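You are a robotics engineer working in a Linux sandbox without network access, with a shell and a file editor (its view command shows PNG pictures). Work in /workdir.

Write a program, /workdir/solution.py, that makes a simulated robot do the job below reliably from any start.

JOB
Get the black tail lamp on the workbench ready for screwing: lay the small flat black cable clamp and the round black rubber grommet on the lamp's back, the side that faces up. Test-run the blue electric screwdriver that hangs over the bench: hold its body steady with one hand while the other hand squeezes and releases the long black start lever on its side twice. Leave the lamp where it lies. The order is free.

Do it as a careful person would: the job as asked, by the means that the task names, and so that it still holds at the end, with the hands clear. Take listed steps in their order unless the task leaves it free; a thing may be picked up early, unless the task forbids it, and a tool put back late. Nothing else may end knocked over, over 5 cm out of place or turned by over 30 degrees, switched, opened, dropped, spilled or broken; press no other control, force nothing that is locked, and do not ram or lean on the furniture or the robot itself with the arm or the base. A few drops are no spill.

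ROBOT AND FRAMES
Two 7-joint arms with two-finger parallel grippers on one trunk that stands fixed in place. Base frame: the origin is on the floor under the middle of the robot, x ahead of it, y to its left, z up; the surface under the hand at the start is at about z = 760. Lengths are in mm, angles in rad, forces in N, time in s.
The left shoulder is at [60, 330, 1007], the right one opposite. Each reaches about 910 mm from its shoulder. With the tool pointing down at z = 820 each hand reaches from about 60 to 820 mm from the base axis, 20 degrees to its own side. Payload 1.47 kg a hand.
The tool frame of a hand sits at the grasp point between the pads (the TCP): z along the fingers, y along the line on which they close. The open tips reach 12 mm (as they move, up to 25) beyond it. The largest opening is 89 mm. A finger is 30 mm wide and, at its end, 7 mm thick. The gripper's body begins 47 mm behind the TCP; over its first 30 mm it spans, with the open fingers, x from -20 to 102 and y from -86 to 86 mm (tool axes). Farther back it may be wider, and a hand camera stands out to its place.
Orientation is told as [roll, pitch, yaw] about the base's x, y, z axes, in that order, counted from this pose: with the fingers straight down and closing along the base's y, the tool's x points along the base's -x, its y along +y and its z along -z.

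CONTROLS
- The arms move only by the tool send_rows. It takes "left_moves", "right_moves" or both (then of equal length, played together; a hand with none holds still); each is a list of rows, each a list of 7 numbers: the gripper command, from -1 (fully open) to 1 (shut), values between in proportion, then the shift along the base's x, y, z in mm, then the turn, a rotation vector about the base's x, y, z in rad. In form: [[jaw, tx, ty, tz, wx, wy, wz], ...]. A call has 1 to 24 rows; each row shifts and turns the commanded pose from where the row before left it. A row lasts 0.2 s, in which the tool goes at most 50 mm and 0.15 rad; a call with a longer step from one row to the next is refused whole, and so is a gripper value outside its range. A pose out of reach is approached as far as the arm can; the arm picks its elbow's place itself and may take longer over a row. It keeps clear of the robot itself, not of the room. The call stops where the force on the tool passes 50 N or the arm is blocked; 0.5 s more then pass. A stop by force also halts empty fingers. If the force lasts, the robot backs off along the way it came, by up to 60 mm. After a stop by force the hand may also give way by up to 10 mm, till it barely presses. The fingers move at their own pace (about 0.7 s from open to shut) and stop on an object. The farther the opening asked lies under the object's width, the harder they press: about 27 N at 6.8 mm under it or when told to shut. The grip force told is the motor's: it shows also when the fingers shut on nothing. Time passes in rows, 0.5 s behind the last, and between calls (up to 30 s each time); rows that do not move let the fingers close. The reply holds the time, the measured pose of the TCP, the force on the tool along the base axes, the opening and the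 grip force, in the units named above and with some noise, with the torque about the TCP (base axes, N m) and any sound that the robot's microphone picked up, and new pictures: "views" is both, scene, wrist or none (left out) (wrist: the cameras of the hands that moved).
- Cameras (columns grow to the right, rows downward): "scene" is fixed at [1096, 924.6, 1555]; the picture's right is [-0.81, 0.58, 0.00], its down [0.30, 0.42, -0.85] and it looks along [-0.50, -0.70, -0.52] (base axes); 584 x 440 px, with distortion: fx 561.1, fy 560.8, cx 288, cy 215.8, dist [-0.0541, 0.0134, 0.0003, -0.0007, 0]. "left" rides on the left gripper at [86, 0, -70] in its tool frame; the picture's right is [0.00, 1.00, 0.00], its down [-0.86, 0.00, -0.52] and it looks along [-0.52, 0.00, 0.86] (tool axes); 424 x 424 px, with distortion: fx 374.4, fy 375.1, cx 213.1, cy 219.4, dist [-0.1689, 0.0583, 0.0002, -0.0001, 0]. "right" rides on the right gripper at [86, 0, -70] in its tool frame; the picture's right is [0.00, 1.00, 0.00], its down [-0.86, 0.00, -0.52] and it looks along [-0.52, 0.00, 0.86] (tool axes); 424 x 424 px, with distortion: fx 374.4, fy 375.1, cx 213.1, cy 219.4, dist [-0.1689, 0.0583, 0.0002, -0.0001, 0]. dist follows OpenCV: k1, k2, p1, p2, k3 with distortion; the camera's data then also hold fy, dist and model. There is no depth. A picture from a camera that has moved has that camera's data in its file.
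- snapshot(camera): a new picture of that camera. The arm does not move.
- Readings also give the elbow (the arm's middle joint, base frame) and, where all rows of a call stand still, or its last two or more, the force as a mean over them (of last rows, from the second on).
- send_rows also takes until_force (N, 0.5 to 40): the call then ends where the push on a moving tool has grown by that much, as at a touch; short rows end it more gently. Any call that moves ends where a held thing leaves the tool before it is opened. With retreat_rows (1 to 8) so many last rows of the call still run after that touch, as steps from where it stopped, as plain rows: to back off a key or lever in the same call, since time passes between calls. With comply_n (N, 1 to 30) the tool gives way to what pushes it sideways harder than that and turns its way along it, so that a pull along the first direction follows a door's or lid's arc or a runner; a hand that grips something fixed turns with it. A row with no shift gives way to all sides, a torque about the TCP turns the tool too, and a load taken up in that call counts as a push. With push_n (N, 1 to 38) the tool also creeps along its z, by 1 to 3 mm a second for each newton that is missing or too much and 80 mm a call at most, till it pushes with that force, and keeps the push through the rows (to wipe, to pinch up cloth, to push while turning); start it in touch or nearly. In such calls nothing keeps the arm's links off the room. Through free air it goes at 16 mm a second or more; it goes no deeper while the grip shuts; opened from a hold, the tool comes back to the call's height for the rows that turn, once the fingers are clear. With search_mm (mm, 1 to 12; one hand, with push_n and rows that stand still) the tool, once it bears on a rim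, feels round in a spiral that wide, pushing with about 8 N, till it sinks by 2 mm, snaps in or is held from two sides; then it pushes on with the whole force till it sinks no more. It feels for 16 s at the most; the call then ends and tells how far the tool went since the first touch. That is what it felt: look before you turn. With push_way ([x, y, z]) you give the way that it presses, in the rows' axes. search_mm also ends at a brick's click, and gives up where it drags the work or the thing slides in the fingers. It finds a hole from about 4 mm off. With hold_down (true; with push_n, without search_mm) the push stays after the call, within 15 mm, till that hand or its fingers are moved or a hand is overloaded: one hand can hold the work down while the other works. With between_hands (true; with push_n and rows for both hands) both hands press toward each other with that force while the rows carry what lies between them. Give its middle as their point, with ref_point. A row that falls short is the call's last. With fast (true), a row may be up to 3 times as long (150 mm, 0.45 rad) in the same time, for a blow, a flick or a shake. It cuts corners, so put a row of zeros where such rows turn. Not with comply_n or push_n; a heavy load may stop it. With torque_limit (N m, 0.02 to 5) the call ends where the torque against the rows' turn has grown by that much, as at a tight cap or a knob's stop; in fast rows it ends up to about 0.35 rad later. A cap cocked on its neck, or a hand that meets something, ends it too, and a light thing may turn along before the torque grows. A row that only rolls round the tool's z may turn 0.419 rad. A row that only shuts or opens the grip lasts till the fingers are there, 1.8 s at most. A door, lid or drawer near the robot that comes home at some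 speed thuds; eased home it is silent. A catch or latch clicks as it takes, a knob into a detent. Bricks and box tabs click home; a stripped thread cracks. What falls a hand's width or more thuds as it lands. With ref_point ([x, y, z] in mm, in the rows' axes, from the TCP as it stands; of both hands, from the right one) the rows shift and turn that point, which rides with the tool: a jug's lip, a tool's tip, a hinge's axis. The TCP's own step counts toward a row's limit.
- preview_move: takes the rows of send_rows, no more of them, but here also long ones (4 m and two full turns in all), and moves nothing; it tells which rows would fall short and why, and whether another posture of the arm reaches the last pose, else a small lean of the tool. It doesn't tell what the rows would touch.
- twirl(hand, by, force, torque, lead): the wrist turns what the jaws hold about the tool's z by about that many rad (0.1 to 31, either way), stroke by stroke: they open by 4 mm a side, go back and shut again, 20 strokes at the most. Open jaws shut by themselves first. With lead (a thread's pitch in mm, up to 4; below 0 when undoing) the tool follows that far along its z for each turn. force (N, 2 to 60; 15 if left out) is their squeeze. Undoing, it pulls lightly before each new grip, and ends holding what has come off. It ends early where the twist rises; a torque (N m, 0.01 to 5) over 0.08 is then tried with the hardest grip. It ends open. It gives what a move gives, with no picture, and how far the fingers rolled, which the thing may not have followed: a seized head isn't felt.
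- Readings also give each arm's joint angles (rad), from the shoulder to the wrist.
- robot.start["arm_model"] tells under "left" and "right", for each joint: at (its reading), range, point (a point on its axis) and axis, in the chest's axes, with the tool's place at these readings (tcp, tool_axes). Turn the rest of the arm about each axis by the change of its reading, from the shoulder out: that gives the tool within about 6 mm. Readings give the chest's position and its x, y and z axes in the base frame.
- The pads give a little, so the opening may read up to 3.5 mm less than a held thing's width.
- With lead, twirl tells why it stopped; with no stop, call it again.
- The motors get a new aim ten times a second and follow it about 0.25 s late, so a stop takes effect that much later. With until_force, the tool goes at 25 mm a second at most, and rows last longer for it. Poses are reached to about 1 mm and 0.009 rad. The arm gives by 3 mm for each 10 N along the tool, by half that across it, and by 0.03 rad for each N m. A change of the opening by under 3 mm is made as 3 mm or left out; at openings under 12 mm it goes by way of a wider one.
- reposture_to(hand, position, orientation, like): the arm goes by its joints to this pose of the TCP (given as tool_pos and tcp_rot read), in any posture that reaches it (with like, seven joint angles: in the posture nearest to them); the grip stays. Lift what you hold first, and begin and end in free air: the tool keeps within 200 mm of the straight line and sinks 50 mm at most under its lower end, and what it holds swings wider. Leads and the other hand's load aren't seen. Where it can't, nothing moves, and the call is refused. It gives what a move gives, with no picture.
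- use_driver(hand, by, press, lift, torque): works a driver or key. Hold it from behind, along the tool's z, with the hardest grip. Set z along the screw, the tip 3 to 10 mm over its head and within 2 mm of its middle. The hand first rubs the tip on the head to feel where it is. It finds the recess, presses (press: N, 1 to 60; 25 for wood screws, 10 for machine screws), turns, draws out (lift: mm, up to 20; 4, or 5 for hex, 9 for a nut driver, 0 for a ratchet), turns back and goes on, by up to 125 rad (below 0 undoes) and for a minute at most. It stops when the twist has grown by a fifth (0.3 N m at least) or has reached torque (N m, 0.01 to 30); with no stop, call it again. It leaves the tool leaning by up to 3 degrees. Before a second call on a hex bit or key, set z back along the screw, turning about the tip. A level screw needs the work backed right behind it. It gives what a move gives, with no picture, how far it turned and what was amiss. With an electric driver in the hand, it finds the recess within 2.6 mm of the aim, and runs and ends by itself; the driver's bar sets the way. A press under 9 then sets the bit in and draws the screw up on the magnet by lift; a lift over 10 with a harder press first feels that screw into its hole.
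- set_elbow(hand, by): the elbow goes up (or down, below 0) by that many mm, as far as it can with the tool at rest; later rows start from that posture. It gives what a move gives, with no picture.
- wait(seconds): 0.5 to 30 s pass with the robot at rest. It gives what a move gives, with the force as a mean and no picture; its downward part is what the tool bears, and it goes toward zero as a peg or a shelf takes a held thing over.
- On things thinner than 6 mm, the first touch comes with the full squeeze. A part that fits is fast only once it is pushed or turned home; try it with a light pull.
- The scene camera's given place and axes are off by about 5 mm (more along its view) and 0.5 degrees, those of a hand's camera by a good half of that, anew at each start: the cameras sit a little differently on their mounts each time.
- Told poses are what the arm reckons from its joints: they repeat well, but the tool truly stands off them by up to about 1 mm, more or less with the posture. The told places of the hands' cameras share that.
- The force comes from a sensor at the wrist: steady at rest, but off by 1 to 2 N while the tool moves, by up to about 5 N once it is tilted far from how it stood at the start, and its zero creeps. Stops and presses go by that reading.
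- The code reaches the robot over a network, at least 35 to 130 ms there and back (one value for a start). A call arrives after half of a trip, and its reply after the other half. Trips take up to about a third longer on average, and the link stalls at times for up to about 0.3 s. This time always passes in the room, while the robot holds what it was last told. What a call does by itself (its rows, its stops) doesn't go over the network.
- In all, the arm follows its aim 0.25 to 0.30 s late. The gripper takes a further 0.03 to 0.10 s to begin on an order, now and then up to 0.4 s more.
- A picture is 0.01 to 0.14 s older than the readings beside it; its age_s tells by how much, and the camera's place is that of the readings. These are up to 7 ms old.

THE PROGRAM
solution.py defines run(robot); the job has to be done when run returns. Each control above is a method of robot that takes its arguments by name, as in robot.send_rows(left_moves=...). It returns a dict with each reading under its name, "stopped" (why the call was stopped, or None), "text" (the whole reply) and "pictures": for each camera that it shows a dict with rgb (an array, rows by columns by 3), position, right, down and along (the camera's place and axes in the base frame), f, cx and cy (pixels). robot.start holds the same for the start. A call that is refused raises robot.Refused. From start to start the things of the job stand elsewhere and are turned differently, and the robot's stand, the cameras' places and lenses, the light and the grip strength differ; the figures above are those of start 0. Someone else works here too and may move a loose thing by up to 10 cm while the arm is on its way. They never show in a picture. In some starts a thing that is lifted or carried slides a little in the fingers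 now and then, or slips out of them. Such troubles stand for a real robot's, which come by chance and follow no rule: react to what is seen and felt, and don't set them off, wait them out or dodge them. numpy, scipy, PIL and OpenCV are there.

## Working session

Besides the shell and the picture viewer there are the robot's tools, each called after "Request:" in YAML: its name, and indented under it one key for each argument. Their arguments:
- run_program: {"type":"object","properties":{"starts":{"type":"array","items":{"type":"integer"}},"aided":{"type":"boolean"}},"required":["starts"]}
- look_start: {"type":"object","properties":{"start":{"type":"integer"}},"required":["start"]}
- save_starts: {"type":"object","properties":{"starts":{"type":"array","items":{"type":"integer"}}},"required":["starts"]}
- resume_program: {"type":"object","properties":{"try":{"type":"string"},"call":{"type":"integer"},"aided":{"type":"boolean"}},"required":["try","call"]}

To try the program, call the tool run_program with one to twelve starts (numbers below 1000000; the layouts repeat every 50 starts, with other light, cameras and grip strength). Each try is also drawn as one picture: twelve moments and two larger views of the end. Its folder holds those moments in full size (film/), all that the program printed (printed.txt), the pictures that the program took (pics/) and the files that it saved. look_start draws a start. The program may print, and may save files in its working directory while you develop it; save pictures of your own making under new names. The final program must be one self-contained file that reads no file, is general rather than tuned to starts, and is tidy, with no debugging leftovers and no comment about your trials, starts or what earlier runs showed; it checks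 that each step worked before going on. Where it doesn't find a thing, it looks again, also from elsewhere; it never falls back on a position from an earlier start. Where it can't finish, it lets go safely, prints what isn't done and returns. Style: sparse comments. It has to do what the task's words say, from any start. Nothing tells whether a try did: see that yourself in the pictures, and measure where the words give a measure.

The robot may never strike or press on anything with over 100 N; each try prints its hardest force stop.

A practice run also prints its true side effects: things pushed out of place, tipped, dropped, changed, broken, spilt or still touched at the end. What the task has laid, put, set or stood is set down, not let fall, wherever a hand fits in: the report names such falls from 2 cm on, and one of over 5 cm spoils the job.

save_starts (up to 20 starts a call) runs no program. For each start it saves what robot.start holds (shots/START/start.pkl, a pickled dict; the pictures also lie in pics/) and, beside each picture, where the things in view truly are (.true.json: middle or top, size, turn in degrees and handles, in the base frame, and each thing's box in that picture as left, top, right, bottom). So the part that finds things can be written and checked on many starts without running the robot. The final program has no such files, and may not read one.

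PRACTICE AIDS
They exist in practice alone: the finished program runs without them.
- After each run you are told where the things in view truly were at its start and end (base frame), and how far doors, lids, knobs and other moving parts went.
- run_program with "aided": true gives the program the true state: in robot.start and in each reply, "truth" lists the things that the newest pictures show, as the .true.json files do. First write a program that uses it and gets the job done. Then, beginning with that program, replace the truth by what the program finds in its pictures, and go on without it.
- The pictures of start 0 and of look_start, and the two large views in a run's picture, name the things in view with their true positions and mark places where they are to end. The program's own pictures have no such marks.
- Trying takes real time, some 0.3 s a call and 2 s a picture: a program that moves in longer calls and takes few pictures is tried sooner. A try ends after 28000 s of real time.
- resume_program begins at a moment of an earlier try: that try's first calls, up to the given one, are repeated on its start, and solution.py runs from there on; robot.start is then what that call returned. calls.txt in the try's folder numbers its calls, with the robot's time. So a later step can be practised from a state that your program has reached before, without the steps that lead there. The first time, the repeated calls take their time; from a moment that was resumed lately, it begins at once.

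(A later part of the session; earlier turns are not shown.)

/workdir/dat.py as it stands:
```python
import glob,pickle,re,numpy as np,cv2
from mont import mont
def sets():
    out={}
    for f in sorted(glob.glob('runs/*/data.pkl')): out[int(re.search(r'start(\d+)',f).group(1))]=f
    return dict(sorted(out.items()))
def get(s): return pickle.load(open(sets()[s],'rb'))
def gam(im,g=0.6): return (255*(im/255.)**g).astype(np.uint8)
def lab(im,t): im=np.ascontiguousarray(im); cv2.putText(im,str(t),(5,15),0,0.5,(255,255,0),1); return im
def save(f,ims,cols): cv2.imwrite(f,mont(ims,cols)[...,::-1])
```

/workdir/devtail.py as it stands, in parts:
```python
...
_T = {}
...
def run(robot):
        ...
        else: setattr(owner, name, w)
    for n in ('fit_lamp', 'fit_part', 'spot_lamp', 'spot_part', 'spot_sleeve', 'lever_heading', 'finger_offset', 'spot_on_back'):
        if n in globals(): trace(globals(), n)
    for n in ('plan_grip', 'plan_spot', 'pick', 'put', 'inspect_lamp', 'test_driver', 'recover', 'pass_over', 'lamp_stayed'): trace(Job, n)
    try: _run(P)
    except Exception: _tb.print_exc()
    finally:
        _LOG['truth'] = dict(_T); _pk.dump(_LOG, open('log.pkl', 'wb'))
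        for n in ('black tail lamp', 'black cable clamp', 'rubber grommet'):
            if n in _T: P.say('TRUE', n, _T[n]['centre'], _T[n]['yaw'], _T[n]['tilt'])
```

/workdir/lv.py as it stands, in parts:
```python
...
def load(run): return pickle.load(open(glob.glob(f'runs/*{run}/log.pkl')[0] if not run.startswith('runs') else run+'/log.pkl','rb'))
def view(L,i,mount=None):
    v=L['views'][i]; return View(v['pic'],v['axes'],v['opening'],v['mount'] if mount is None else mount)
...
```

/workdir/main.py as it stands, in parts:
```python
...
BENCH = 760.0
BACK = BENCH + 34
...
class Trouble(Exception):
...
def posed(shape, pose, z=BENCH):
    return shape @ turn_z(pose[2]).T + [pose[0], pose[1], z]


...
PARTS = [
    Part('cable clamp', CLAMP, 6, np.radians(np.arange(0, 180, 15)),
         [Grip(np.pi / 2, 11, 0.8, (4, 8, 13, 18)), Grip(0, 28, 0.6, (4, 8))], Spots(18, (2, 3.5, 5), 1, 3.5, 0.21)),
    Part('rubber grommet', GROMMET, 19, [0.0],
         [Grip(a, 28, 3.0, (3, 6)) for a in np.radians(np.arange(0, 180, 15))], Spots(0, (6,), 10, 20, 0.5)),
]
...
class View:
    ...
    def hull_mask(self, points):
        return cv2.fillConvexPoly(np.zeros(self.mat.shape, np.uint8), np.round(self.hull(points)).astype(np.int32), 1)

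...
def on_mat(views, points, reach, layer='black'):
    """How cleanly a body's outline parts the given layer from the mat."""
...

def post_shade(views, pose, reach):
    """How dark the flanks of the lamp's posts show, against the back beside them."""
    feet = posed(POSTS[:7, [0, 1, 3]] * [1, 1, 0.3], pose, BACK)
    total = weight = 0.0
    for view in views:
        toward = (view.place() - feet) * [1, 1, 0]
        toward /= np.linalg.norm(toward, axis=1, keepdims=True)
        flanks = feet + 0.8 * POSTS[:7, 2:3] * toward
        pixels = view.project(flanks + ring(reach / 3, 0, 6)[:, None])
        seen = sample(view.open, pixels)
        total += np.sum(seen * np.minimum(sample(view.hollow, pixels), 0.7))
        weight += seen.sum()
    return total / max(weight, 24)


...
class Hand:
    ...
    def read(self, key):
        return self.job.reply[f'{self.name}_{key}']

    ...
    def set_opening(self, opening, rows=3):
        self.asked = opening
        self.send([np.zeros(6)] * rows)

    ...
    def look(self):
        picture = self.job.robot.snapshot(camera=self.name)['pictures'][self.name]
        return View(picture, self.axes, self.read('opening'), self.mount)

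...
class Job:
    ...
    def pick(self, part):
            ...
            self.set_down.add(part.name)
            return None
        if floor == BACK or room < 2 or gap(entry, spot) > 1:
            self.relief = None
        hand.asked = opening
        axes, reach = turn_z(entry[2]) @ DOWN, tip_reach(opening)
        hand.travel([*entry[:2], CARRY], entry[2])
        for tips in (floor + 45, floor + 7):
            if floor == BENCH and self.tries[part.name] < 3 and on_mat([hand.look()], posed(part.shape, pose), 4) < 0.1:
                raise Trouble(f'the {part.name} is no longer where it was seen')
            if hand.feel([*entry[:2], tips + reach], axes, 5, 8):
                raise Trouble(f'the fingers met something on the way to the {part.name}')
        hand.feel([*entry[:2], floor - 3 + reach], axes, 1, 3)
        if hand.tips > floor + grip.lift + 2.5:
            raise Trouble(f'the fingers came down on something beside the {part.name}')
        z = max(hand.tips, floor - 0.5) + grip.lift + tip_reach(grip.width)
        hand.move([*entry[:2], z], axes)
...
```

```bash
cd /workdir && python - <<'E'
s=open('main.py').read()
s=s.replace('''def post_shade(views''','''def bare_share(view, points):
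    """The share of a body's outline that shows the mat."""
    inside = view.hull_mask(points) * view.open
    return np.sum(inside * view.mat) / max(inside.sum(), 100)


def post_shade(views''')
s=s.replace("if floor == BENCH and self.tries[part.name] < 3 and on_mat([hand.look()], posed(part.shape, pose), 4) < 0.1:","if floor == BENCH and self.tries[part.name] < 4 and bare_share(hand.look(), posed(part.shape, pose)) > 0.45:")
open('main.py','w').write(s)
E
cat > t7.py <<'E'
from lv import *
out=[]
for r in sorted(glob.glob('runs/00[789]_*')):
    L=load(r); k=0
    for e in L['ev']:
        if e[0]=='fit_part' and k<2:
            part=PARTS[k]; k+=1
            out.append([k]+[bare_share(view(L,e[1][-1]+j),posed(part.shape,e[2][0]+d)) for j in (1,2) for d in ([0,0,0],[7,7,0])])
out=np.array(out)
for k in (1,2): print(out[out[:,0]==k].max(0).round(2),out[out[:,0]==k].min(0).round(2))
E
python t7.py
cat > faults.py <<'E'


# ---- fault injection (development only)
_FAULTS = {%s}
_run2 = _run
def _run(P):
    c = _T.get('black tail lamp', {}).get('centre', [0, 0])
    fault = _FAULTS.get((round(c[0]), round(c[1])), '')
    print('fault', fault); st = {'done': False}
    def drop(hand):
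        st['done'] = True
        hand.set_opening(hand.read('opening') + 12); hand.set_opening(0); hand.job.reply = dict(hand.job.reply, stopped='lost it')
        raise Trouble('injected drop')
    if fault.startswith('drop'):
        _, name, share, dx, dy = fault.split()
        ot = Hand.travel
        def travel(self, position, yaw):
            if self.hold and name in self.hold.part.name and not st['done']:
                p = self.position + float(share) * (np.array(position) - self.position)
                if float(dx) or float(dy): p = posed(np.array([float(dx), float(dy), 0]), self.job.lamp, p[2])
                ot(self, p, self.yaw); drop(self)
            ot(self, position, yaw)
        Hand.travel = travel
    if fault == 'partmoved':
        of = Job.find_part
        def fp(self, part):
            h, pose, floor, views = of(self, part)
            return h, pose + ([-30, 50, 0] if self.tries[part.name] == 1 else 0), floor, views
        Job.find_part = fp
    if fault == 'staleguess':
        og = Job.guesses
        Job.guesses = lambda self, part: (p + [-60, -80, 0] for p in og(self, part))
    if fault == 'lampmoved':
        op = Job.put
        def put(self, hand):
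            d = np.array([-40, 70, 0]); self.lamp = self.lamp + d; self.relief.grid = self.relief.grid + d
            op(self, hand)
        Job.put = put
    if fault == 'relay': globals()['REACH'] = 580.0
    if fault == 'putfail':
        ol = Hand.lower
        def lower(self, spot, floor):
            if floor == BACK and not st['done']: st['done'] = True; raise Trouble('injected')
            return ol(self, spot, floor)
        Hand.lower = lower
    if fault == 'driver':
        oo = Hand.set_opening
        def so(self, opening, rows=3):
            if self.job.squeezes == 1 and not st['done']: st['done'] = True; raise Trouble('injected')
            oo(self, opening, rows)
        Hand.set_opening = so
    _run2(P)
E
cat > mk.py <<'E'
import sys,json,glob
F={}
for a in sys.argv[1:]:
    s,f=a.split('=')
    for j in glob.glob(f'shots/{int(s)%50}/**/*scene.true.json',recursive=True)+glob.glob(f'shots/{int(s)%50}/**/*.true.json',recursive=True):
        d=json.load(open(j)); d=d if isinstance(d,list) else d.get('things',d)
        c=[t['centre'] for t in d if t['name']=='black tail lamp']
        if c: F[(round(c[0][0]),round(c[0][1]))]=f; break
    else: print('no lamp',s)
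open('solution.py','w').write(open('main.py').read()+open('devtail.py').read()+(open('faults.py').read().replace('{%s}',repr(F)) if F else ''))
print(F)
E
python mk.py "20=drop clamp 0.3 0 0" "21=drop grommet 0.5 0 0" "22=drop clamp 1 0 0" "24=drop grommet 1 46 -10" "27=partmoved" "28=lampmoved"
```

```text
[1.   0.2  0.91 0.14 0.92] [1.   0.01 0.34 0.02 0.37]
[2.   0.11 0.45 0.12 0.42] [2.   0.03 0.34 0.02 0.25]
{(524, 145): 'drop clamp 0.3 0 0', (644, 1): 'drop grommet 0.5 0 0', (571, 118): 'drop clamp 1 0 0', (524, -10): 'drop grommet 1 46 -10', (414, -168): 'partmoved', (652, 3): 'lampmoved'}
```

```bash
cd /workdir && sed -i 's/posed(part.shape, pose)) > 0.45:/posed(part.shape, pose)) > 0.33:/' main.py && python mk.py "20=drop clamp 0.3 0 0" "21=drop grommet 0.5 0 0" "22=drop clamp 1 0 0" "24=drop grommet 1 46 -10" "27=partmoved" "28=lampmoved" >/dev/null
```

```text
(no output)
```

Request:
run_program:
  starts: [20,21,22,24,27,28]
  aided: true

```text
start 20: the program ran to its end; ended at 249 s after 150 calls; force stops 0; side effects: none; picture: runs/011_start20/film.png
truly, at the start (base frame, mm): rubber grommet middle [484.0, 346.0, 769.0], turned -57.0 degrees; black tail lamp middle [524.0, 145.0, 784.0], turned -33.0 degrees; black cable clamp middle [336.0, 56.0, 763.0], turned -63.0 degrees; electric screwdriver middle [683.0, 70.0, 944.0], turned -95.0 degrees; driver start lever middle [697.0, 57.0, 927.0], turned to -0.0 degrees (shut 0.0, open 4.0); direction switch middle [689.0, 86.0, 971.0], slid to 0.0 (shut 0.0, open 7.0); round foam pad middle [547.0, 407.0, 762.0], turned -102.0 degrees; round foam pad middle [547.0, 424.0, 762.0], turned -102.0 degrees; torque ring middle [682.0, 68.0, 834.0], turned to 90.0 degrees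 (shut 0.0, open 180.0); round foam pad middle [564.0, 407.0, 762.0], turned -102.0 degrees; round foam pad middle [547.0, 441.0, 762.0], turned -102.0 degrees; round foam pad middle [564.0, 424.0, 762.0], turned -102.0 degrees; round foam pad middle [581.0, 407.0, 762.0], turned -102.0 degrees; round foam pad middle [547.0, 458.0, 762.0], turned -102.0 degrees; round foam pad middle [564.0, 441.0, 762.0], turned -102.0 degrees; round foam pad middle [581.0, 424.0, 762.0], turned -102.0 degrees
truly, at the end (base frame, mm): rubber grommet middle [520.0, 135.0, 803.0], turned -5.0 degrees; black tail lamp middle [524.0, 145.0, 784.0], turned -33.0 degrees; black cable clamp middle [537.0, 161.0, 797.0], turned 75.0 degrees; electric screwdriver middle [683.0, 70.0, 944.0], turned -95.0 degrees; driver start lever middle [696.0, 57.0, 927.0], turned to -0.0 degrees (shut 0.0, open 4.0); round foam pad middle [547.0, 424.0, 762.0], turned -102.0 degrees; round foam pad middle [547.0, 407.0, 762.0], turned -102.0 degrees; blue test button middle [617.0, -555.0, 816.0], slid to -0.0 (shut 0.0, open 4.0)
truly, parts that move: driver start lever turns from 0 (shut) to 4 (open) degrees: -0 at the start, -0 to 4 on the way, -0 at the end; direction switch slides from 0 (shut) to 7 (open) mm: 0 at the start, 0 to 0 on the way, 0 at the end; torque ring turns from 0 (shut) to 180 (open) degrees: 90 at the start, 90 to 90 on the way, 90 at the end; driver bit turns from 0 (shut) to 360 (open) degrees: 0 at the start, 0 to 20226.9 on the way, 20226.9 at the end; blue test button slides from 0 (shut) to 4 (open) mm: -0 at the start, -0 to -0 on the way, -0 at the end
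fault drop clamp 0.3 0 0
Trouble: injected drop.
Done.

start 21: the program ran to its end; ended at 281 s after 161 calls; force stops 0; side effects: none; picture: runs/011_start21/film.png
truly, at the start (base frame, mm): rubber grommet middle [438.0, 170.0, 769.0], turned 62.0 degrees; black tail lamp middle [644.0, 1.0, 784.0], turned -37.0 degrees; black cable clamp middle [579.0, -199.0, 763.0], turned 70.0 degrees; electric screwdriver middle [783.0, 70.0, 944.0], turned -95.0 degrees; driver start lever middle [797.0, 57.0, 927.0], turned to -0.0 degrees (shut 0.0, open 4.0); blue parts tray middle [735.0, -285.0, 774.0], turned -90.0 degrees
truly, at the end (base frame, mm): rubber grommet middle [659.0, -12.0, 803.0], turned 149.0 degrees; black tail lamp middle [643.0, 1.0, 784.0], turned -38.0 degrees; black cable clamp middle [617.0, -12.0, 797.0], turned -16.0 degrees; electric screwdriver middle [783.0, 70.0, 944.0], turned -95.0 degrees; driver start lever middle [796.0, 57.0, 926.0], turned to -0.0 degrees (shut 0.0, open 4.0); green start button middle [270.0, 543.0, 767.0], slid to -0.0 (shut 0.0, open 4.0); red stop button middle [215.0, 543.0, 767.0], slid to -0.0 (shut 0.0, open 4.0); belt speed dial middle [145.0, 543.0, 769.0], turned to 0.0 degrees (shut 0.0, open 120.0)
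truly, parts that move: driver start lever turns from 0 (shut) to 4 (open) degrees: -0 at the start, -0 to 4 on the way, -0 at the end; direction switch slides from 0 (shut) to 7 (open) mm: 0 at the start, 0 to 0 on the way, 0 at the end; green start button slides from 0 (shut) to 4 (open) mm: -0 at the start, -0 to -0 on the way, -0 at the end; red stop button slides from 0 (shut) to 4 (open) mm: -0 at the start, -0 to -0 on the way, -0 at the end; torque ring turns from 0 (shut) to 180 (open) degrees: 90 at the start, 90 to 90 on the way, 90 at the end; driver bit turns from 0 (shut) to 360 (open) degrees: 0 at the start, 0 to 21001.5 on the way, 21001.5 at the end; connector latch turns from 0 (shut) to 4 (open) degrees: -0 at the start, -0 to -0 on the way, -0 at the end; belt speed dial turns from 0 (shut) to 120 (open) degrees: 0 at the start, 0 to 0 on the way, 0 at the end
fault drop grommet 0.5 0 0
Trouble: injected drop.
Done.

start 22: the program ran to its end; ended at 307 s after 178 calls; force stops 0; side effects: none; picture: runs/011_start22/film.png
truly, at the start (base frame, mm): rubber grommet middle [366.0, 48.0, 769.0], turned -164.0 degrees; black tail lamp middle [571.0, 118.0, 784.0], turned 113.0 degrees; black cable clamp middle [494.0, -188.0, 763.0], turned 96.0 degrees; electric screwdriver middle [733.0, 70.0, 944.0], turned -95.0 degrees; driver start lever middle [747.0, 58.0, 927.0], turned to -0.0 degrees (shut 0.0, open 4.0); connector latch middle [440.0, 93.0, 776.0], turned to -0.0 degrees (shut 0.0, open 4.0); white connector middle [446.0, 95.0, 776.0], turned 106.0 degrees; lamp lead middle [573.0, 80.0, 804.0]; direction switch middle [739.0, 86.0, 971.0], slid to 0.0 (shut 0.0, open 7.0)
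truly, at the end (base frame, mm): rubber grommet middle [556.0, 88.0, 803.0], turned -127.0 degrees; black tail lamp middle [571.0, 118.0, 784.0], turned 113.0 degrees; black cable clamp middle [590.0, 102.0, 797.0], turned -44.0 degrees; electric screwdriver middle [732.0, 70.0, 944.0], turned -95.0 degrees; driver start lever middle [746.0, 57.0, 926.0], turned to -0.0 degrees (shut 0.0, open 4.0)
truly, parts that move: driver start lever turns from 0 (shut) to 4 (open) degrees: -0 at the start, -0 to 4 on the way, -0 at the end; connector latch turns from 0 (shut) to 4 (open) degrees: -0 at the start, -0 to -0 on the way, -0 at the end; direction switch slides from 0 (shut) to 7 (open) mm: 0 at the start, 0 to 0 on the way, 0 at the end; torque ring turns from 0 (shut) to 180 (open) degrees: 90 at the start, 90 to 90 on the way, 90 at the end; driver bit turns from 0 (shut) to 360 (open) degrees: 0 at the start, 0 to 22014.3 on the way, 22014.3 at the end; blue test button slides from 0 (shut) to 4 (open) mm: -0 at the start, -0 to -0 on the way, -0 at the end; tool drawer slides from 0 (shut) to 270 (open) mm: 0 at the start, 0 to 0 on the way, 0 at the end
fault drop clamp 1 0 0
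Trouble: injected drop.
Done.

start 24: the program ran to its end; ended at 301 s after 165 calls; force stops 0; side effects: none; picture: runs/011_start24/film.png
truly, at the start (base frame, mm): rubber grommet middle [425.0, 252.0, 769.0], turned 95.0 degrees; black tail lamp middle [524.0, -10.0, 784.0], turned 13.0 degrees; black cable clamp middle [557.0, -303.0, 763.0], turned 83.0 degrees; electric screwdriver middle [783.0, 70.0, 944.0], turned -95.0 degrees; driver start lever middle [797.0, 57.0, 927.0], turned to -0.0 degrees (shut 0.0, open 4.0); lamp lead middle [502.0, 30.0, 801.0]; white connector middle [616.0, -5.0, 776.0], turned -117.0 degrees
truly, at the end (base frame, mm): rubber grommet middle [530.0, -36.0, 803.0], turned 24.0 degrees; black tail lamp middle [524.0, -10.0, 784.0], turned 13.0 degrees; black cable clamp middle [496.0, 12.0, 797.0], turned -165.0 degrees; electric screwdriver middle [783.0, 70.0, 944.0], turned -95.0 degrees; driver start lever middle [796.0, 58.0, 926.0], turned to -0.0 degrees (shut 0.0, open 4.0); green start button middle [270.0, 543.0, 767.0], slid to -0.0 (shut 0.0, open 4.0); red stop button middle [215.0, 543.0, 767.0], slid to -0.0 (shut 0.0, open 4.0); belt speed dial middle [145.0, 543.0, 769.0], turned to 0.0 degrees (shut 0.0, open 120.0)
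truly, parts that move: driver start lever turns from 0 (shut) to 4 (open) degrees: -0 at the start, -0 to 4 on the way, -0 at the end; direction switch slides from 0 (shut) to 7 (open) mm: 0 at the start, 0 to 0 on the way, 0 at the end; green start button slides from 0 (shut) to 4 (open) mm: -0 at the start, -0 to -0 on the way, -0 at the end; red stop button slides from 0 (shut) to 4 (open) mm: -0 at the start, -0 to -0 on the way, -0 at the end; torque ring turns from 0 (shut) to 180 (open) degrees: 90 at the start, 90 to 90 on the way, 90 at the end; driver bit turns from 0 (shut) to 360 (open) degrees: 0 at the start, 0 to 25350.8 on the way, 25350.8 at the end; connector latch turns from 0 (shut) to 4 (open) degrees: -0 at the start, -0 to -0 on the way, -0 at the end; belt speed dial turns from 0 (shut) to 120 (open) degrees: 0 at the start, 0 to 0 on the way, 0 at the end
fault drop grommet 1 46 -10
Trouble: injected drop.
Done.

start 27: the program ran to its end; ended at 334 s after 192 calls; force stops 0; side effects: none; picture: runs/011_start27/film.png
truly, at the start (base frame, mm): rubber grommet middle [369.0, 306.0, 769.0], turned 178.0 degrees; black tail lamp middle [414.0, -168.0, 784.0], turned 145.0 degrees; black cable clamp middle [372.0, -294.0, 763.0], turned 161.0 degrees; electric screwdriver middle [683.0, 70.0, 944.0], turned -95.0 degrees; driver start lever middle [697.0, 57.0, 927.0], turned to -0.0 degrees (shut 0.0, open 4.0); lamp lead middle [470.0, -152.0, 804.0]; direction switch middle [689.0, 86.0, 971.0], slid to 0.0 (shut 0.0, open 7.0); white connector middle [552.0, -271.0, 775.0], turned -114.0 degrees; blue parts tray middle [635.0, -285.0, 774.0], turned -90.0 degrees; torque ring middle [682.0, 68.0, 834.0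], turned to 90.0 degrees (shut 0.0, open 180.0); yellow parts tray middle [635.0, -385.0, 774.0], turned -90.0 degrees; driver bit middle [682.0, 67.0, 805.0], turned to 0.0 degrees (shut 0.0, open 360.0)
truly, at the end (base frame, mm): rubber grommet middle [429.0, -167.0, 803.0], turned -143.0 degrees; black tail lamp middle [414.0, -168.0, 784.0], turned 145.0 degrees; black cable clamp middle [412.0, -191.0, 797.0], turned -105.0 degrees; electric screwdriver middle [683.0, 70.0, 944.0], turned -95.0 degrees; driver start lever middle [696.0, 57.0, 927.0], turned to -0.0 degrees (shut 0.0, open 4.0); green start button middle [170.0, 543.0, 767.0], slid to -0.0 (shut 0.0, open 4.0); red stop button middle [115.0, 543.0, 767.0], slid to -0.0 (shut 0.0, open 4.0); belt speed dial middle [45.0, 543.0, 769.0], turned to 0.0 degrees (shut 0.0, open 120.0); round foam pad middle [547.0, 492.0, 762.0], turned -102.0 degrees; round foam pad middle [547.0, 475.0, 762.0], turned -102.0 degrees; round foam pad middle [547.0, 458.0, 762.0], turned -102.0 degrees; round foam pad middle [547.0, 441.0, 762.0], turned -102.0 degrees; round foam pad middle [547.0, 424.0, 762.0], turned -102.0 degrees; round foam pad middle [564.0, 492.0, 762.0], turned -102.0 degrees; round foam pad middle [564.0, 475.0, 762.0], turned -102.0 degrees; round foam pad middle [547.0, 407.0, 762.0], turned -102.0 degrees
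truly, parts that move: driver start lever turns from 0 (shut) to 4 (open) degrees: -0 at the start, -0 to 4 on the way, -0 at the end; direction switch slides from 0 (shut) to 7 (open) mm: 0 at the start, 0 to 0 on the way, 0 at the end; torque ring turns from 0 (shut) to 180 (open) degrees: 90 at the start, 90 to 90 on the way, 90 at the end; driver bit turns from 0 (shut) to 360 (open) degrees: 0 at the start, 0 to 22491 on the way, 22491 at the end; green start button slides from 0 (shut) to 4 (open) mm: -0 at the start, -0 to -0 on the way, -0 at the end; red stop button slides from 0 (shut) to 4 (open) mm: -0 at the start, -0 to -0 on the way, -0 at the end; belt speed dial turns from 0 (shut) to 120 (open) degrees: 0 at the start, 0 to 0 on the way, 0 at the end; connector latch turns from 0 (shut) to 4 (open) degrees: -0 at the start, -0 to -0 on the way, -0 at the end
fault partmoved
Trouble: the cable clamp is no longer where it was seen.
Trouble: the rubber grommet is no longer where it was seen.
Done.

start 28: the program ran to its end; ended at 297 s after 170 calls; force stops 0; side effects: none; picture: runs/011_start28/film.png
truly, at the start (base frame, mm): rubber grommet middle [445.0, -122.0, 769.0], turned 165.0 degrees; black tail lamp middle [652.0, 3.0, 784.0], turned 162.0 degrees; black cable clamp middle [522.0, -175.0, 763.0], turned -79.0 degrees; electric screwdriver middle [783.0, 70.0, 944.0], turned -95.0 degrees; driver start lever middle [797.0, 57.0, 927.0], turned to -0.0 degrees (shut 0.0, open 4.0); torque ring middle [782.0, 68.0, 834.0], turned to 90.0 degrees (shut 0.0, open 180.0); driver bit middle [782.0, 67.0, 805.0], turned to 0.0 degrees (shut 0.0, open 360.0); lamp lead middle [785.0, 50.0, 804.0]
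truly, at the end (base frame, mm): rubber grommet middle [665.0, -33.0, 803.0], turned -98.0 degrees; black tail lamp middle [652.0, 3.0, 784.0], turned 162.0 degrees; black cable clamp middle [667.0, 1.0, 797.0], turned -120.0 degrees; electric screwdriver middle [783.0, 70.0, 945.0], turned -95.0 degrees; driver start lever middle [797.0, 57.0, 928.0], turned to -0.0 degrees (shut 0.0, open 4.0); green start button middle [270.0, 543.0, 767.0], slid to -0.0 (shut 0.0, open 4.0); red stop button middle [215.0, 543.0, 767.0], slid to -0.0 (shut 0.0, open 4.0); belt speed dial middle [145.0, 543.0, 769.0], turned to 0.0 degrees (shut 0.0, open 120.0)
truly, parts that move: driver start lever turns from 0 (shut) to 4 (open) degrees: -0 at the start, -0 to 4 on the way, -0 at the end; torque ring turns from 0 (shut) to 180 (open) degrees: 90 at the start, 90 to 90 on the way, 90 at the end; driver bit turns from 0 (shut) to 360 (open) degrees: 0 at the start, 0 to 27078.6 on the way, 27078.6 at the end; direction switch slides from 0 (shut) to 7 (open) mm: 0 at the start, 0 to 0 on the way, 0 at the end; green start button slides from 0 (shut) to 4 (open) mm: -0 at the start, -0 to -0 on the way, -0 at the end; belt speed dial turns from 0 (shut) to 120 (open) degrees: 0 at the start, 0 to 0 on the way, 0 at the end; tool drawer slides from 0 (shut) to 270 (open) mm: 0 at the start, 0 to 0 on the way, 0 at the end; red stop button slides from 0 (shut) to 4 (open) mm: -0 at the start, -0 to -0 on the way, -0 at the end
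fault lampmoved
Done.
```

```bash
cd /workdir && python rs.py 011 | cut -c1-200; for s in 22 24; do grep -E "^(spot_on_back|plan_grip|fit_part|pick|put|lamp_stayed)" runs/011_start$s/trace.txt | cut -c1-150; echo; done; python mk.py "29=drop clamp 1 57 10" "30=drop grommet 1 60 20" "31=drop grommet 1 6 -56" "32=relay" "33=putfail" "34=driver"
```

```text
011_start20 room [14, 43, 55] mark [8, 8, 8] err [19.2, 2.2, 0.9] tilt [0, 0] F [0.3, 0.3] [0.25, 2.59, 2.65, 1.74] ['#61 t96.4 l n3 uf- p[391.6, 89.5, 903.5] F[0.2, -0.3, -0.2] o22.9 g0.1  thud', "pu
011_start21 room [82, 19, 26] mark [6, 6, 6] err [1.9, 3.1, 0.9] tilt [0, 0] F [0.1, 0.6] [2.38, 2.66, 0.49, 2.55, 1.62] ['#100 t176.5 l n3 uf- p[546.9, 78.6, 903.8] F[0.1, -0.7, -0.3] o36.0 g0.1  thu
011_start22 room [122, 9, 11] mark [3, 4, 3] err [7.9, 1.5, 0.6] tilt [0, 0] F [0.3, 0.3] [2.31, 2.6, 2.37, 2.52, 1.64] ['#71 t121.9 l n3 uf- p[583.2, 106.8, 910.2] F[0.2, -0.2, -0.1] o23.5 g0.0  thud
011_start24 room [79, 17, 38] mark [3, 4] err [0.7, 4.0] tilt [0, 180] F [0.3, 0.5] [1.74, 1.68, 0.56, 1.61, 1.19] ['#103 t189.2 l n3 uf- p[568.7, -9.3, 969.4] F[-0.1, -0.1, 0.1] o36.3 g0.1  thud', "i
011_start27 room [7, 24, 10, 48] mark [7, 8, 7] err [0.7, 1.0, 1.8] tilt [0, 0] F [0.3, 0.5] [2.94, 2.72, 2.76, 2.56, 1.74] ["pick RAISED Trouble('the cable clamp is no longer where it was seen')", "p
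011_start28 room [52, 21] mark [5, 5, 5, 1] err [80.2, 1.5, 84.2, 2.4] tilt [0, 0] F [0.5, 0.1] [1.95, 2.69, 2.85, 1.72] 
fit_part [14, 15, 16, 17] ([493.49, -187.51, 1.67] 0.76) [3.76, 3.63, 0.0]
fit_part [18, 19, 20, 21] ([495.14, -187.34, 1.67] 0.71) [-1.52, -0.71, 0.0]
plan_grip [] ((1.57 11 0.80 (4 8 13 18)) 25 [495.14, -187.34, 0.1] [495.14, -187.34, 0.1] 0.00 122.29) 
pick [] left 
put RAISED Trouble('injected drop')
spot_on_back [24, 25, 26, 27, 28, 29] ([603.29, 97.7, 3.31] 2.31) 
plan_grip [] ((1.57 11 0.80 (4 8 13 18)) 25 [606.24, 79.95, 1.74] [606.24, 79.95, 1.74] 18.00 8.91) 
pick [] left 
lamp_stayed [] True 
spot_on_back [37, 38, 39, 40, 41, 42] ([590.9, 102.51, 2.4] 2.60) 
put [] None 
fit_part [43, 44, 45, 46] ([366.79, 48.39, 0.16] 0.73) [-2.12, -0.71, 0.0]
plan_grip [] ((0.00 28 3.00 (3 6)) 42 [378.65, 50.27, 0.16] [366.79, 48.39, 0.16] 0.00 10.66) 
pick [] left 
spot_on_back [49, 50, 51, 52, 53, 54] ([590.75, 102.47, 2.4] 2.37) 
lamp_stayed [] True 
spot_on_back [56, 57, 58, 59, 60, 61] ([591.23, 102.7, 2.4] 2.52) 
spot_on_back [56, 57, 58, 59, 60, 61] ([557.94, 87.73, 1.98] 1.64) 
put [] None 

fit_part [14, 15, 16, 17] ([555.61, -302.91, 1.45] 0.56) [2.08, 1.86, 0.0]
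plan_grip [] ((1.57 11 0.80 (4 8 13 18)) 25 [555.61, -302.91, -3.26] [555.61, -302.91, -3.26] 0.00 78.88) 
pick [] right 
lamp_stayed [] True 
spot_on_back [21, 22, 23, 24, 25, 26] ([495.24, 11.88, 0.31] 1.74) 
put [] None 
fit_part [27, 28, 29, 30] ([425.68, 251.55, 0.27] 0.79) [-0.31, 5.15, 0.0]
plan_grip [] ((0.00 28 3.00 (3 6)) 42 [448.84, 257.85, 0.27] [425.68, 251.55, 0.27] 0.00 16.96) 
pick [] left 
put RAISED Trouble('injected drop')
spot_on_back [33, 34, 35, 36, 37, 38] ([495.6, 12.65, 0.31] 1.68) 
spot_on_back [33, 34, 35, 36, 37, 38] ([532.32, 52.36, 0.24] 0.56) 
fit_part [39, 40, 41, 42] ([601.51, -140.2, 0.21] 0.68) [2.92, 1.74, 0.0]
fit_part [43, 44, 45, 46] ([602.59, -142.38, -0.02] 0.70) [3.84, 2.03, 0.0]
plan_grip [] ((0.00 28 3.00 (3 6)) 42 [602.59, -142.38, -0.02] [602.59, -142.38, -0.02] 0.00 38.44) 
pick [] right 
lamp_stayed [] True 
spot_on_back [50, 51, 52, 53, 54, 55] ([495.52, 12.91, 0.31] 1.61) 
spot_on_back [50, 51, 52, 53, 54, 55] ([529.95, -33.81, 0.24] 1.19) 
put [] None 

{(426, 150): 'drop clamp 1 57 10', (614, -82): 'drop grommet 1 60 20', (553, 45): 'drop grommet 1 6 -56', (393, 66): 'relay', (546, 158): 'putfail', (586, -18): 'driver'}
```

Request:
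run_program:
  starts: [29,30,31,32,33,34]
  aided: true

```text
start 29: the program ran to its end; ended at 192 s after 157 calls; force stops 0; side effects: clamp is still touched; picture: runs/012_start29/film.png
truly, at the start (base frame, mm): rubber grommet middle [440.0, 285.0, 769.0], turned -103.0 degrees; black tail lamp middle [426.0, 150.0, 784.0], turned 152.0 degrees; black cable clamp middle [465.0, -136.0, 763.0], turned -15.0 degrees; electric screwdriver middle [733.0, 70.0, 944.0], turned -95.0 degrees; driver start lever middle [747.0, 57.0, 927.0], turned to -0.0 degrees (shut 0.0, open 4.0); lamp lead middle [457.0, 126.0, 800.0]; white connector middle [335.0, 80.0, 777.0], turned 160.0 degrees; connector latch middle [332.0, 74.0, 776.0], turned to -0.0 degrees (shut 0.0, open 4.0); round foam pad middle [597.0, 407.0, 762.0], turned -102.0 degrees; round foam pad middle [597.0, 424.0, 762.0], turned -102.0 degrees; round foam pad middle [614.0, 407.0, 762.0], turned -102.0 degrees; round foam pad middle [597.0, 441.0, 762.0], turned -102.0 degrees; direction switch middle [739.0, 86.0, 971.0], slid to 0.0 (shut 0.0, open 7.0); round foam pad middle [614.0, 424.0, 762.0], turned -102.0 degrees; green start button middle [220.0, 543.0, 767.0], slid to -0.0 (shut 0.0, open 4.0); round foam pad middle [597.0, 458.0, 762.0], turned -102.0 degrees
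truly, at the end (base frame, mm): rubber grommet middle [440.0, 285.0, 769.0], turned -103.0 degrees; black tail lamp middle [426.0, 150.0, 784.0], turned 152.0 degrees; black cable clamp middle [393.0, 135.0, 946.0], turned -21.0 degrees; electric screwdriver middle [733.0, 70.0, 945.0], turned -95.0 degrees; driver start lever middle [747.0, 57.0, 927.0], turned to -0.0 degrees (shut 0.0, open 4.0); lamp lead middle [457.0, 126.0, 800.0]; white connector middle [335.0, 80.0, 777.0], turned 160.0 degrees; green start button middle [220.0, 543.0, 767.0], slid to -0.0 (shut 0.0, open 4.0); red stop button middle [165.0, 543.0, 767.0], slid to -0.0 (shut 0.0, open 4.0); direction switch middle [739.0, 85.0, 972.0], slid to 0.0 (shut 0.0, open 7.0); belt speed dial middle [95.0, 543.0, 769.0], turned to 0.0 degrees (shut 0.0, open 120.0); torque ring middle [732.0, 68.0, 835.0], turned to 90.0 degrees (shut 0.0, open 180.0); driver bit middle [732.0, 67.0, 805.0], turned to 22312.2 degrees (shut 0.0, open 360.0); round foam pad middle [597.0, 407.0, 762.0], turned -102.0 degrees; round foam pad middle [614.0, 407.0, 762.0], turned -102.0 degrees; round foam pad middle [597.0, 424.0, 762.0], turned -102.0 degrees
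truly, parts that move: driver start lever turns from 0 (shut) to 4 (open) degrees: -0 at the start, -0 to 4 on the way, -0 at the end; connector latch turns from 0 (shut) to 4 (open) degrees: -0 at the start, -0 to -0 on the way, -0 at the end; direction switch slides from 0 (shut) to 7 (open) mm: 0 at the start, 0 to 0 on the way, 0 at the end; green start button slides from 0 (shut) to 4 (open) mm: -0 at the start, -0 to -0 on the way, -0 at the end; torque ring turns from 0 (shut) to 180 (open) degrees: 90 at the start, 90 to 90 on the way, 90 at the end; driver bit turns from 0 (shut) to 360 (open) degrees: 0 at the start, 0 to 22312.2 on the way, 22312.2 at the end; red stop button slides from 0 (shut) to 4 (open) mm: -0 at the start, -0 to -0 on the way, -0 at the end; belt speed dial turns from 0 (shut) to 120 (open) degrees: 0 at the start, 0 to 0 on the way, 0 at the end
fault drop clamp 1 57 10
Trouble: the right arm fell short of [371. 168. 910.].
Trouble: the right arm fell short of [371. 168. 900.].
Trouble: the right arm fell short of [371. 168. 900.].
Trouble: the right arm fell short of [ 371.  168. 1090.].
Trouble: the right arm fell short of [371. 168. 900.].
Trouble: the right arm fell short of [371. 168. 900.].
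Trouble: the right arm fell short of [ 371.  168. 1090.].
Trouble: the right arm fell short of [371. 168. 900.].
Trouble: the right arm fell short of [371. 168. 900.].
Trouble: the right arm fell short of [ 371.  168. 1090.].
Trouble: the right arm fell short of [371. 168. 900.].
Trouble: the right arm fell short of [371. 168. 900.].
Trouble: the right arm fell short of [ 371.  168. 1090.].
Trouble: the right arm fell short of [371. 168. 900.].
Trouble: the right arm fell short of [371. 168. 900.].
Trouble: the right arm fell short of [ 371.  168. 1090.].
Trouble: the right arm fell short of [371. 168. 900.].
Trouble: the right arm fell short of [371. 168. 900.].
Trouble: the right arm fell short of [ 371.  168. 1090.].
Trouble: the right arm fell short of [371. 168. 900.].
Trouble: the right arm fell short of [371. 168. 900.].
Trouble: the right arm fell short of [ 371.  168. 1090.].
Trouble: the right arm fell short of [371. 168. 900.].
Trouble: the right arm fell short of [371. 168. 900.].
Trouble: the right arm fell short of [ 371.  168. 1090.].
Trouble: the right arm fell short of [371. 168. 900.].
Trouble: the right arm fell short of [371. 168. 900.].
Trouble: the right arm fell short of [ 371.  168. 1160.].
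Trouble: the right arm fell short of [371. 168. 900.].
Trouble: the right arm fell short of [371. 168. 900.].
Trouble: the right arm fell short of [ 371.  168. 1130.].
Trouble: the right arm fell short of [371. 168. 900.].
Trouble: the right arm fell short of [371. 168. 900.].
Trouble: the right arm fell short of [ 371.  168. 1090.].
Trouble: the right arm fell short of [371. 168. 900.].
Trouble: the right arm fell short of [371. 168. 900.].
Trouble: the right arm fell short of [ 371.  168. 1090.].
Not done: the cable clamp is not seen on the lamp; the rubber grommet is not seen on the lamp.

start 30: the program ran to its end; ended at 278 s after 160 calls; force stops 0; side effects: none; picture: runs/012_start30/film.png
truly, at the start (base frame, mm): rubber grommet middle [493.0, -54.0, 769.0], turned 38.0 degrees; black tail lamp middle [614.0, -82.0, 784.0], turned -174.0 degrees; black cable clamp middle [628.0, -201.0, 763.0], turned -59.0 degrees; electric screwdriver middle [783.0, 70.0, 944.0], turned -95.0 degrees; driver start lever middle [797.0, 58.0, 927.0], turned to -0.0 degrees (shut 0.0, open 4.0); direction switch middle [789.0, 86.0, 971.0], slid to 0.0 (shut 0.0, open 7.0); connector latch middle [667.0, 52.0, 776.0], turned to -0.0 degrees (shut 0.0, open 4.0); white connector middle [670.0, 46.0, 776.0], turned 26.0 degrees; lamp lead middle [661.0, -74.0, 810.0]; torque ring middle [782.0, 68.0, 834.0], turned to 90.0 degrees (shut 0.0, open 180.0); driver bit middle [782.0, 67.0, 805.0], turned to 0.0 degrees (shut 0.0, open 360.0)
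truly, at the end (base frame, mm): rubber grommet middle [591.0, -79.0, 803.0], turned 65.0 degrees; black tail lamp middle [614.0, -82.0, 784.0], turned -174.0 degrees; black cable clamp middle [618.0, -46.0, 797.0], turned 134.0 degrees; electric screwdriver middle [784.0, 71.0, 944.0], turned -96.0 degrees; driver start lever middle [797.0, 58.0, 926.0], turned to -0.0 degrees (shut 0.0, open 4.0); green start button middle [270.0, 543.0, 767.0], slid to -0.0 (shut 0.0, open 4.0); red stop button middle [215.0, 543.0, 767.0], slid to -0.0 (shut 0.0, open 4.0); belt speed dial middle [145.0, 543.0, 769.0], turned to 0.0 degrees (shut 0.0, open 120.0)
truly, parts that move: driver start lever turns from 0 (shut) to 4 (open) degrees: -0 at the start, -0 to 4 on the way, -0 at the end; direction switch slides from 0 (shut) to 7 (open) mm: 0 at the start, 0 to 0 on the way, 0 at the end; connector latch turns from 0 (shut) to 4 (open) degrees: -0 at the start, -0 to -0 on the way, -0 at the end; torque ring turns from 0 (shut) to 180 (open) degrees: 90 at the start, 90 to 90 on the way, 90 at the end; driver bit turns from 0 (shut) to 360 (open) degrees: 0 at the start, 0 to 22848.5 on the way, 22848.5 at the end; green start button slides from 0 (shut) to 4 (open) mm: -0 at the start, -0 to -0 on the way, -0 at the end; red stop button slides from 0 (shut) to 4 (open) mm: -0 at the start, -0 to -0 on the way, -0 at the end; belt speed dial turns from 0 (shut) to 120 (open) degrees: 0 at the start, 0 to 0 on the way, 0 at the end
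fault drop grommet 1 60 20
Trouble: injected drop.
Done.

start 31: the program ran to its end; ended at 384 s after 210 calls; force stops 0; side effects: none; picture: runs/012_start31/film.png
truly, at the start (base frame, mm): rubber grommet middle [650.0, 164.0, 769.0], turned -32.0 degrees; black tail lamp middle [553.0, 45.0, 784.0], turned -3.0 degrees; black cable clamp middle [579.0, -309.0, 763.0], turned 162.0 degrees; electric screwdriver middle [783.0, 70.0, 944.0], turned -95.0 degrees; driver start lever middle [797.0, 57.0, 927.0], turned to -0.0 degrees (shut 0.0, open 4.0); lamp lead middle [541.0, 86.0, 800.0]; direction switch middle [789.0, 86.0, 971.0], slid to 0.0 (shut 0.0, open 7.0); white connector middle [630.0, 9.0, 776.0], turned -139.0 degrees; round foam pad middle [647.0, 407.0, 762.0], turned -102.0 degrees; torque ring middle [782.0, 68.0, 834.0], turned to 90.0 degrees (shut 0.0, open 180.0)
truly, at the end (base frame, mm): rubber grommet middle [558.0, 21.0, 803.0], turned -156.0 degrees; black tail lamp middle [554.0, 39.0, 784.0], turned -2.0 degrees; black cable clamp middle [536.0, 62.0, 797.0], turned -149.0 degrees; electric screwdriver middle [784.0, 70.0, 944.0], turned -95.0 degrees; driver start lever middle [797.0, 58.0, 926.0], turned to -0.0 degrees (shut 0.0, open 4.0)
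truly, parts that move: driver start lever turns from 0 (shut) to 4 (open) degrees: -0 at the start, -0 to 4 on the way, -0 at the end; direction switch slides from 0 (shut) to 7 (open) mm: 0 at the start, 0 to 0 on the way, 0 at the end; torque ring turns from 0 (shut) to 180 (open) degrees: 90 at the start, 90 to 90 on the way, 90 at the end; driver bit turns from 0 (shut) to 360 (open) degrees: 0 at the start, 0 to 22252.7 on the way, 22252.7 at the end; connector latch turns from 0 (shut) to 4 (open) degrees: -0 at the start, -0 to -0 on the way, -0 at the end; tool drawer slides from 0 (shut) to 270 (open) mm: 0 at the start, 0 to 0 on the way, 0 at the end; blue test button slides from 0 (shut) to 4 (open) mm: -0 at the start, -0 to -0 on the way, -0 at the end; tester switch turns from -12 (shut) to 12 (open) degrees: -12 at the start, -12 to -12 on the way, -12 at the end
fault drop grommet 1 6 -56
Trouble: injected drop.
Trouble: the right arm fell short of [555.  62. 970.].
Done.

start 32: the program ran to its end; ended at 212 s after 119 calls; force stops 0; side effects: none; picture: runs/012_start32/film.png
truly, at the start (base frame, mm): rubber grommet middle [338.0, -91.0, 769.0], turned 108.0 degrees; black tail lamp middle [393.0, 66.0, 784.0], turned -140.0 degrees; black cable clamp middle [404.0, -166.0, 763.0], turned -152.0 degrees; electric screwdriver middle [683.0, 70.0, 944.0], turned -95.0 degrees; driver start lever middle [697.0, 57.0, 927.0], turned to -0.0 degrees (shut 0.0, open 4.0); lamp lead middle [574.0, 76.0, 789.0]; torque ring middle [682.0, 68.0, 834.0], turned to 90.0 degrees (shut 0.0, open 180.0); white connector middle [653.0, 200.0, 776.0], turned 34.0 degrees; driver bit middle [682.0, 67.0, 805.0], turned to 0.0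 degrees (shut 0.0, open 360.0); round foam pad middle [547.0, 407.0, 762.0], turned -102.0 degrees; round foam pad middle [564.0, 407.0, 762.0], turned -102.0 degrees; round foam pad middle [547.0, 424.0, 762.0], turned -102.0 degrees; round foam pad middle [581.0, 407.0, 762.0], turned -102.0 degrees; round foam pad middle [564.0, 424.0, 762.0], turned -102.0 degrees; round foam pad middle [581.0, 424.0, 762.0], turned -102.0 degrees; round foam pad middle [547.0, 441.0, 762.0], turned -102.0 degrees
truly, at the end (base frame, mm): rubber grommet middle [396.0, 88.0, 803.0], turned -137.0 degrees; black tail lamp middle [393.0, 66.0, 784.0], turned -140.0 degrees; black cable clamp middle [377.0, 57.0, 797.0], turned -76.0 degrees; electric screwdriver middle [682.0, 70.0, 945.0], turned -95.0 degrees; driver start lever middle [696.0, 57.0, 927.0], turned to -0.0 degrees (shut 0.0, open 4.0); green start button middle [170.0, 543.0, 767.0], slid to -0.0 (shut 0.0, open 4.0); red stop button middle [115.0, 543.0, 767.0], slid to -0.0 (shut 0.0, open 4.0); belt speed dial middle [45.0, 543.0, 769.0], turned to 0.0 degrees (shut 0.0, open 120.0); round foam pad middle [547.0, 492.0, 762.0], turned -102.0 degrees; round foam pad middle [547.0, 475.0, 762.0], turned -102.0 degrees; round foam pad middle [547.0, 458.0, 762.0], turned -102.0 degrees; round foam pad middle [547.0, 441.0, 762.0], turned -102.0 degrees; round foam pad middle [547.0, 424.0, 762.0], turned -102.0 degrees; round foam pad middle [564.0, 492.0, 762.0], turned -102.0 degrees; round foam pad middle [564.0, 475.0, 762.0], turned -102.0 degrees; round foam pad middle [547.0, 407.0, 762.0], turned -102.0 degrees
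truly, parts that move: driver start lever turns from 0 (shut) to 4 (open) degrees: -0 at the start, -0 to 4 on the way, -0 at the end; torque ring turns from 0 (shut) to 180 (open) degrees: 90 at the start, 90 to 90 on the way, 90 at the end; driver bit turns from 0 (shut) to 360 (open) degrees: 0 at the start, 0 to 22341.5 on the way, 22341.5 at the end; direction switch slides from 0 (shut) to 7 (open) mm: 0 at the start, 0 to 0 on the way, 0 at the end; connector latch turns from 0 (shut) to 4 (open) degrees: -0 at the start, -0 to -0 on the way, -0 at the end; green start button slides from 0 (shut) to 4 (open) mm: -0 at the start, -0 to -0 on the way, -0 at the end; red stop button slides from 0 (shut) to 4 (open) mm: -0 at the start, -0 to -0 on the way, -0 at the end; belt speed dial turns from 0 (shut) to 120 (open) degrees: 0 at the start, 0 to 0 on the way, 0 at the end
fault relay
Done.

start 33: the program ran to its end; ended at 319 s after 184 calls; force stops 0; side effects: none; picture: runs/012_start33/film.png
truly, at the start (base frame, mm): rubber grommet middle [320.0, 134.0, 769.0], turned 72.0 degrees; black tail lamp middle [546.0, 158.0, 784.0], turned -120.0 degrees; black cable clamp middle [315.0, -268.0, 763.0], turned 41.0 degrees; electric screwdriver middle [683.0, 70.0, 944.0], turned -95.0 degrees; driver start lever middle [697.0, 57.0, 927.0], turned to -0.0 degrees (shut 0.0, open 4.0); direction switch middle [689.0, 86.0, 971.0], slid to 0.0 (shut 0.0, open 7.0); connector latch middle [490.0, 108.0, 776.0], turned to -0.0 degrees (shut 0.0, open 4.0); white connector middle [496.0, 110.0, 777.0], turned 115.0 degrees; lamp lead middle [592.0, 158.0, 802.0]; round foam pad middle [547.0, 407.0, 762.0], turned -102.0 degrees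; round foam pad middle [564.0, 407.0, 762.0], turned -102.0 degrees; round foam pad middle [547.0, 424.0, 762.0], turned -102.0 degrees; round foam pad middle [564.0, 424.0, 762.0], turned -102.0 degrees; round foam pad middle [581.0, 407.0, 762.0], turned -102.0 degrees; round foam pad middle [547.0, 441.0, 762.0], turned -102.0 degrees; round foam pad middle [581.0, 424.0, 762.0], turned -102.0 degrees
truly, at the end (base frame, mm): rubber grommet middle [528.0, 169.0, 803.0], turned 69.0 degrees; black tail lamp middle [546.0, 158.0, 784.0], turned -120.0 degrees; black cable clamp middle [579.0, 164.0, 797.0], turned 135.0 degrees; electric screwdriver middle [682.0, 70.0, 944.0], turned -95.0 degrees; driver start lever middle [696.0, 57.0, 926.0], turned to -0.0 degrees (shut 0.0, open 4.0); green start button middle [170.0, 543.0, 767.0], slid to -0.0 (shut 0.0, open 4.0); red stop button middle [115.0, 543.0, 767.0], slid to -0.0 (shut 0.0, open 4.0); belt speed dial middle [45.0, 543.0, 769.0], turned to 0.0 degrees (shut 0.0, open 120.0); round foam pad middle [547.0, 492.0, 762.0], turned -102.0 degrees; round foam pad middle [547.0, 475.0, 762.0], turned -102.0 degrees; round foam pad middle [547.0, 458.0, 762.0], turned -102.0 degrees; round foam pad middle [547.0, 441.0, 762.0], turned -102.0 degrees; round foam pad middle [547.0, 424.0, 762.0], turned -102.0 degrees; round foam pad middle [564.0, 492.0, 762.0], turned -102.0 degrees; round foam pad middle [564.0, 475.0, 762.0], turned -102.0 degrees; round foam pad middle [547.0, 407.0, 762.0], turned -102.0 degrees
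truly, parts that move: driver start lever turns from 0 (shut) to 4 (open) degrees: -0 at the start, -0 to 4 on the way, -0 at the end; direction switch slides from 0 (shut) to 7 (open) mm: 0 at the start, 0 to 0 on the way, 0 at the end; connector latch turns from 0 (shut) to 4 (open) degrees: -0 at the start, -0 to -0 on the way, -0 at the end; torque ring turns from 0 (shut) to 180 (open) degrees: 90 at the start, 90 to 90 on the way, 90 at the end; driver bit turns from 0 (shut) to 360 (open) degrees: 0 at the start, 0 to 21120.6 on the way, 21120.6 at the end; tool drawer slides from 0 (shut) to 270 (open) mm: 0 at the start, 0 to 0 on the way, 0 at the end; cleaning drawer slides from 0 (shut) to 270 (open) mm: 0 at the start, 0 to 0 on the way, 0 at the end; red stop button slides from 0 (shut) to 4 (open) mm: -0 at the start, -0 to -0 on the way, -0 at the end
fault putfail
Trouble: injected.
Done.

start 34: the program ran to its end; ended at 249 s after 140 calls; force stops 0; side effects: none; picture: runs/012_start34/film.png
truly, at the start (base frame, mm): rubber grommet middle [475.0, 278.0, 769.0], turned -58.0 degrees; black tail lamp middle [586.0, -18.0, 784.0], turned 128.0 degrees; black cable clamp middle [574.0, -145.0, 763.0], turned 106.0 degrees; electric screwdriver middle [734.0, 70.0, 944.0], turned -96.0 degrees; driver start lever middle [747.0, 57.0, 927.0], turned to -0.0 degrees (shut 0.0, open 4.0); direction switch middle [740.0, 85.0, 971.0], slid to 0.0 (shut 0.0, open 7.0)
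truly, at the end (base frame, mm): rubber grommet middle [577.0, -52.0, 803.0], turned -22.0 degrees; black tail lamp middle [586.0, -18.0, 784.0], turned 128.0 degrees; black cable clamp middle [597.0, -25.0, 797.0], turned 120.0 degrees; electric screwdriver middle [734.0, 69.0, 944.0], turned -97.0 degrees; driver start lever middle [748.0, 56.0, 926.0], turned to -0.0 degrees (shut 0.0, open 4.0)
truly, parts that move: driver start lever turns from 0 (shut) to 4 (open) degrees: -0 at the start, -0 to 4 on the way, -0 at the end; direction switch slides from 0 (shut) to 7 (open) mm: 0 at the start, 0 to 0 on the way, 0 at the end; torque ring turns from 0 (shut) to 180 (open) degrees: 90 at the start, 90 to 90 on the way, 90 at the end; driver bit turns from 0 (shut) to 360 (open) degrees: 0 at the start, 0 to 21537.7 on the way, 21537.7 at the end; tool drawer slides from 0 (shut) to 270 (open) mm: 0 at the start, 0 to 0 on the way, 0 at the end
fault driver
Trouble: injected.
Done.
```

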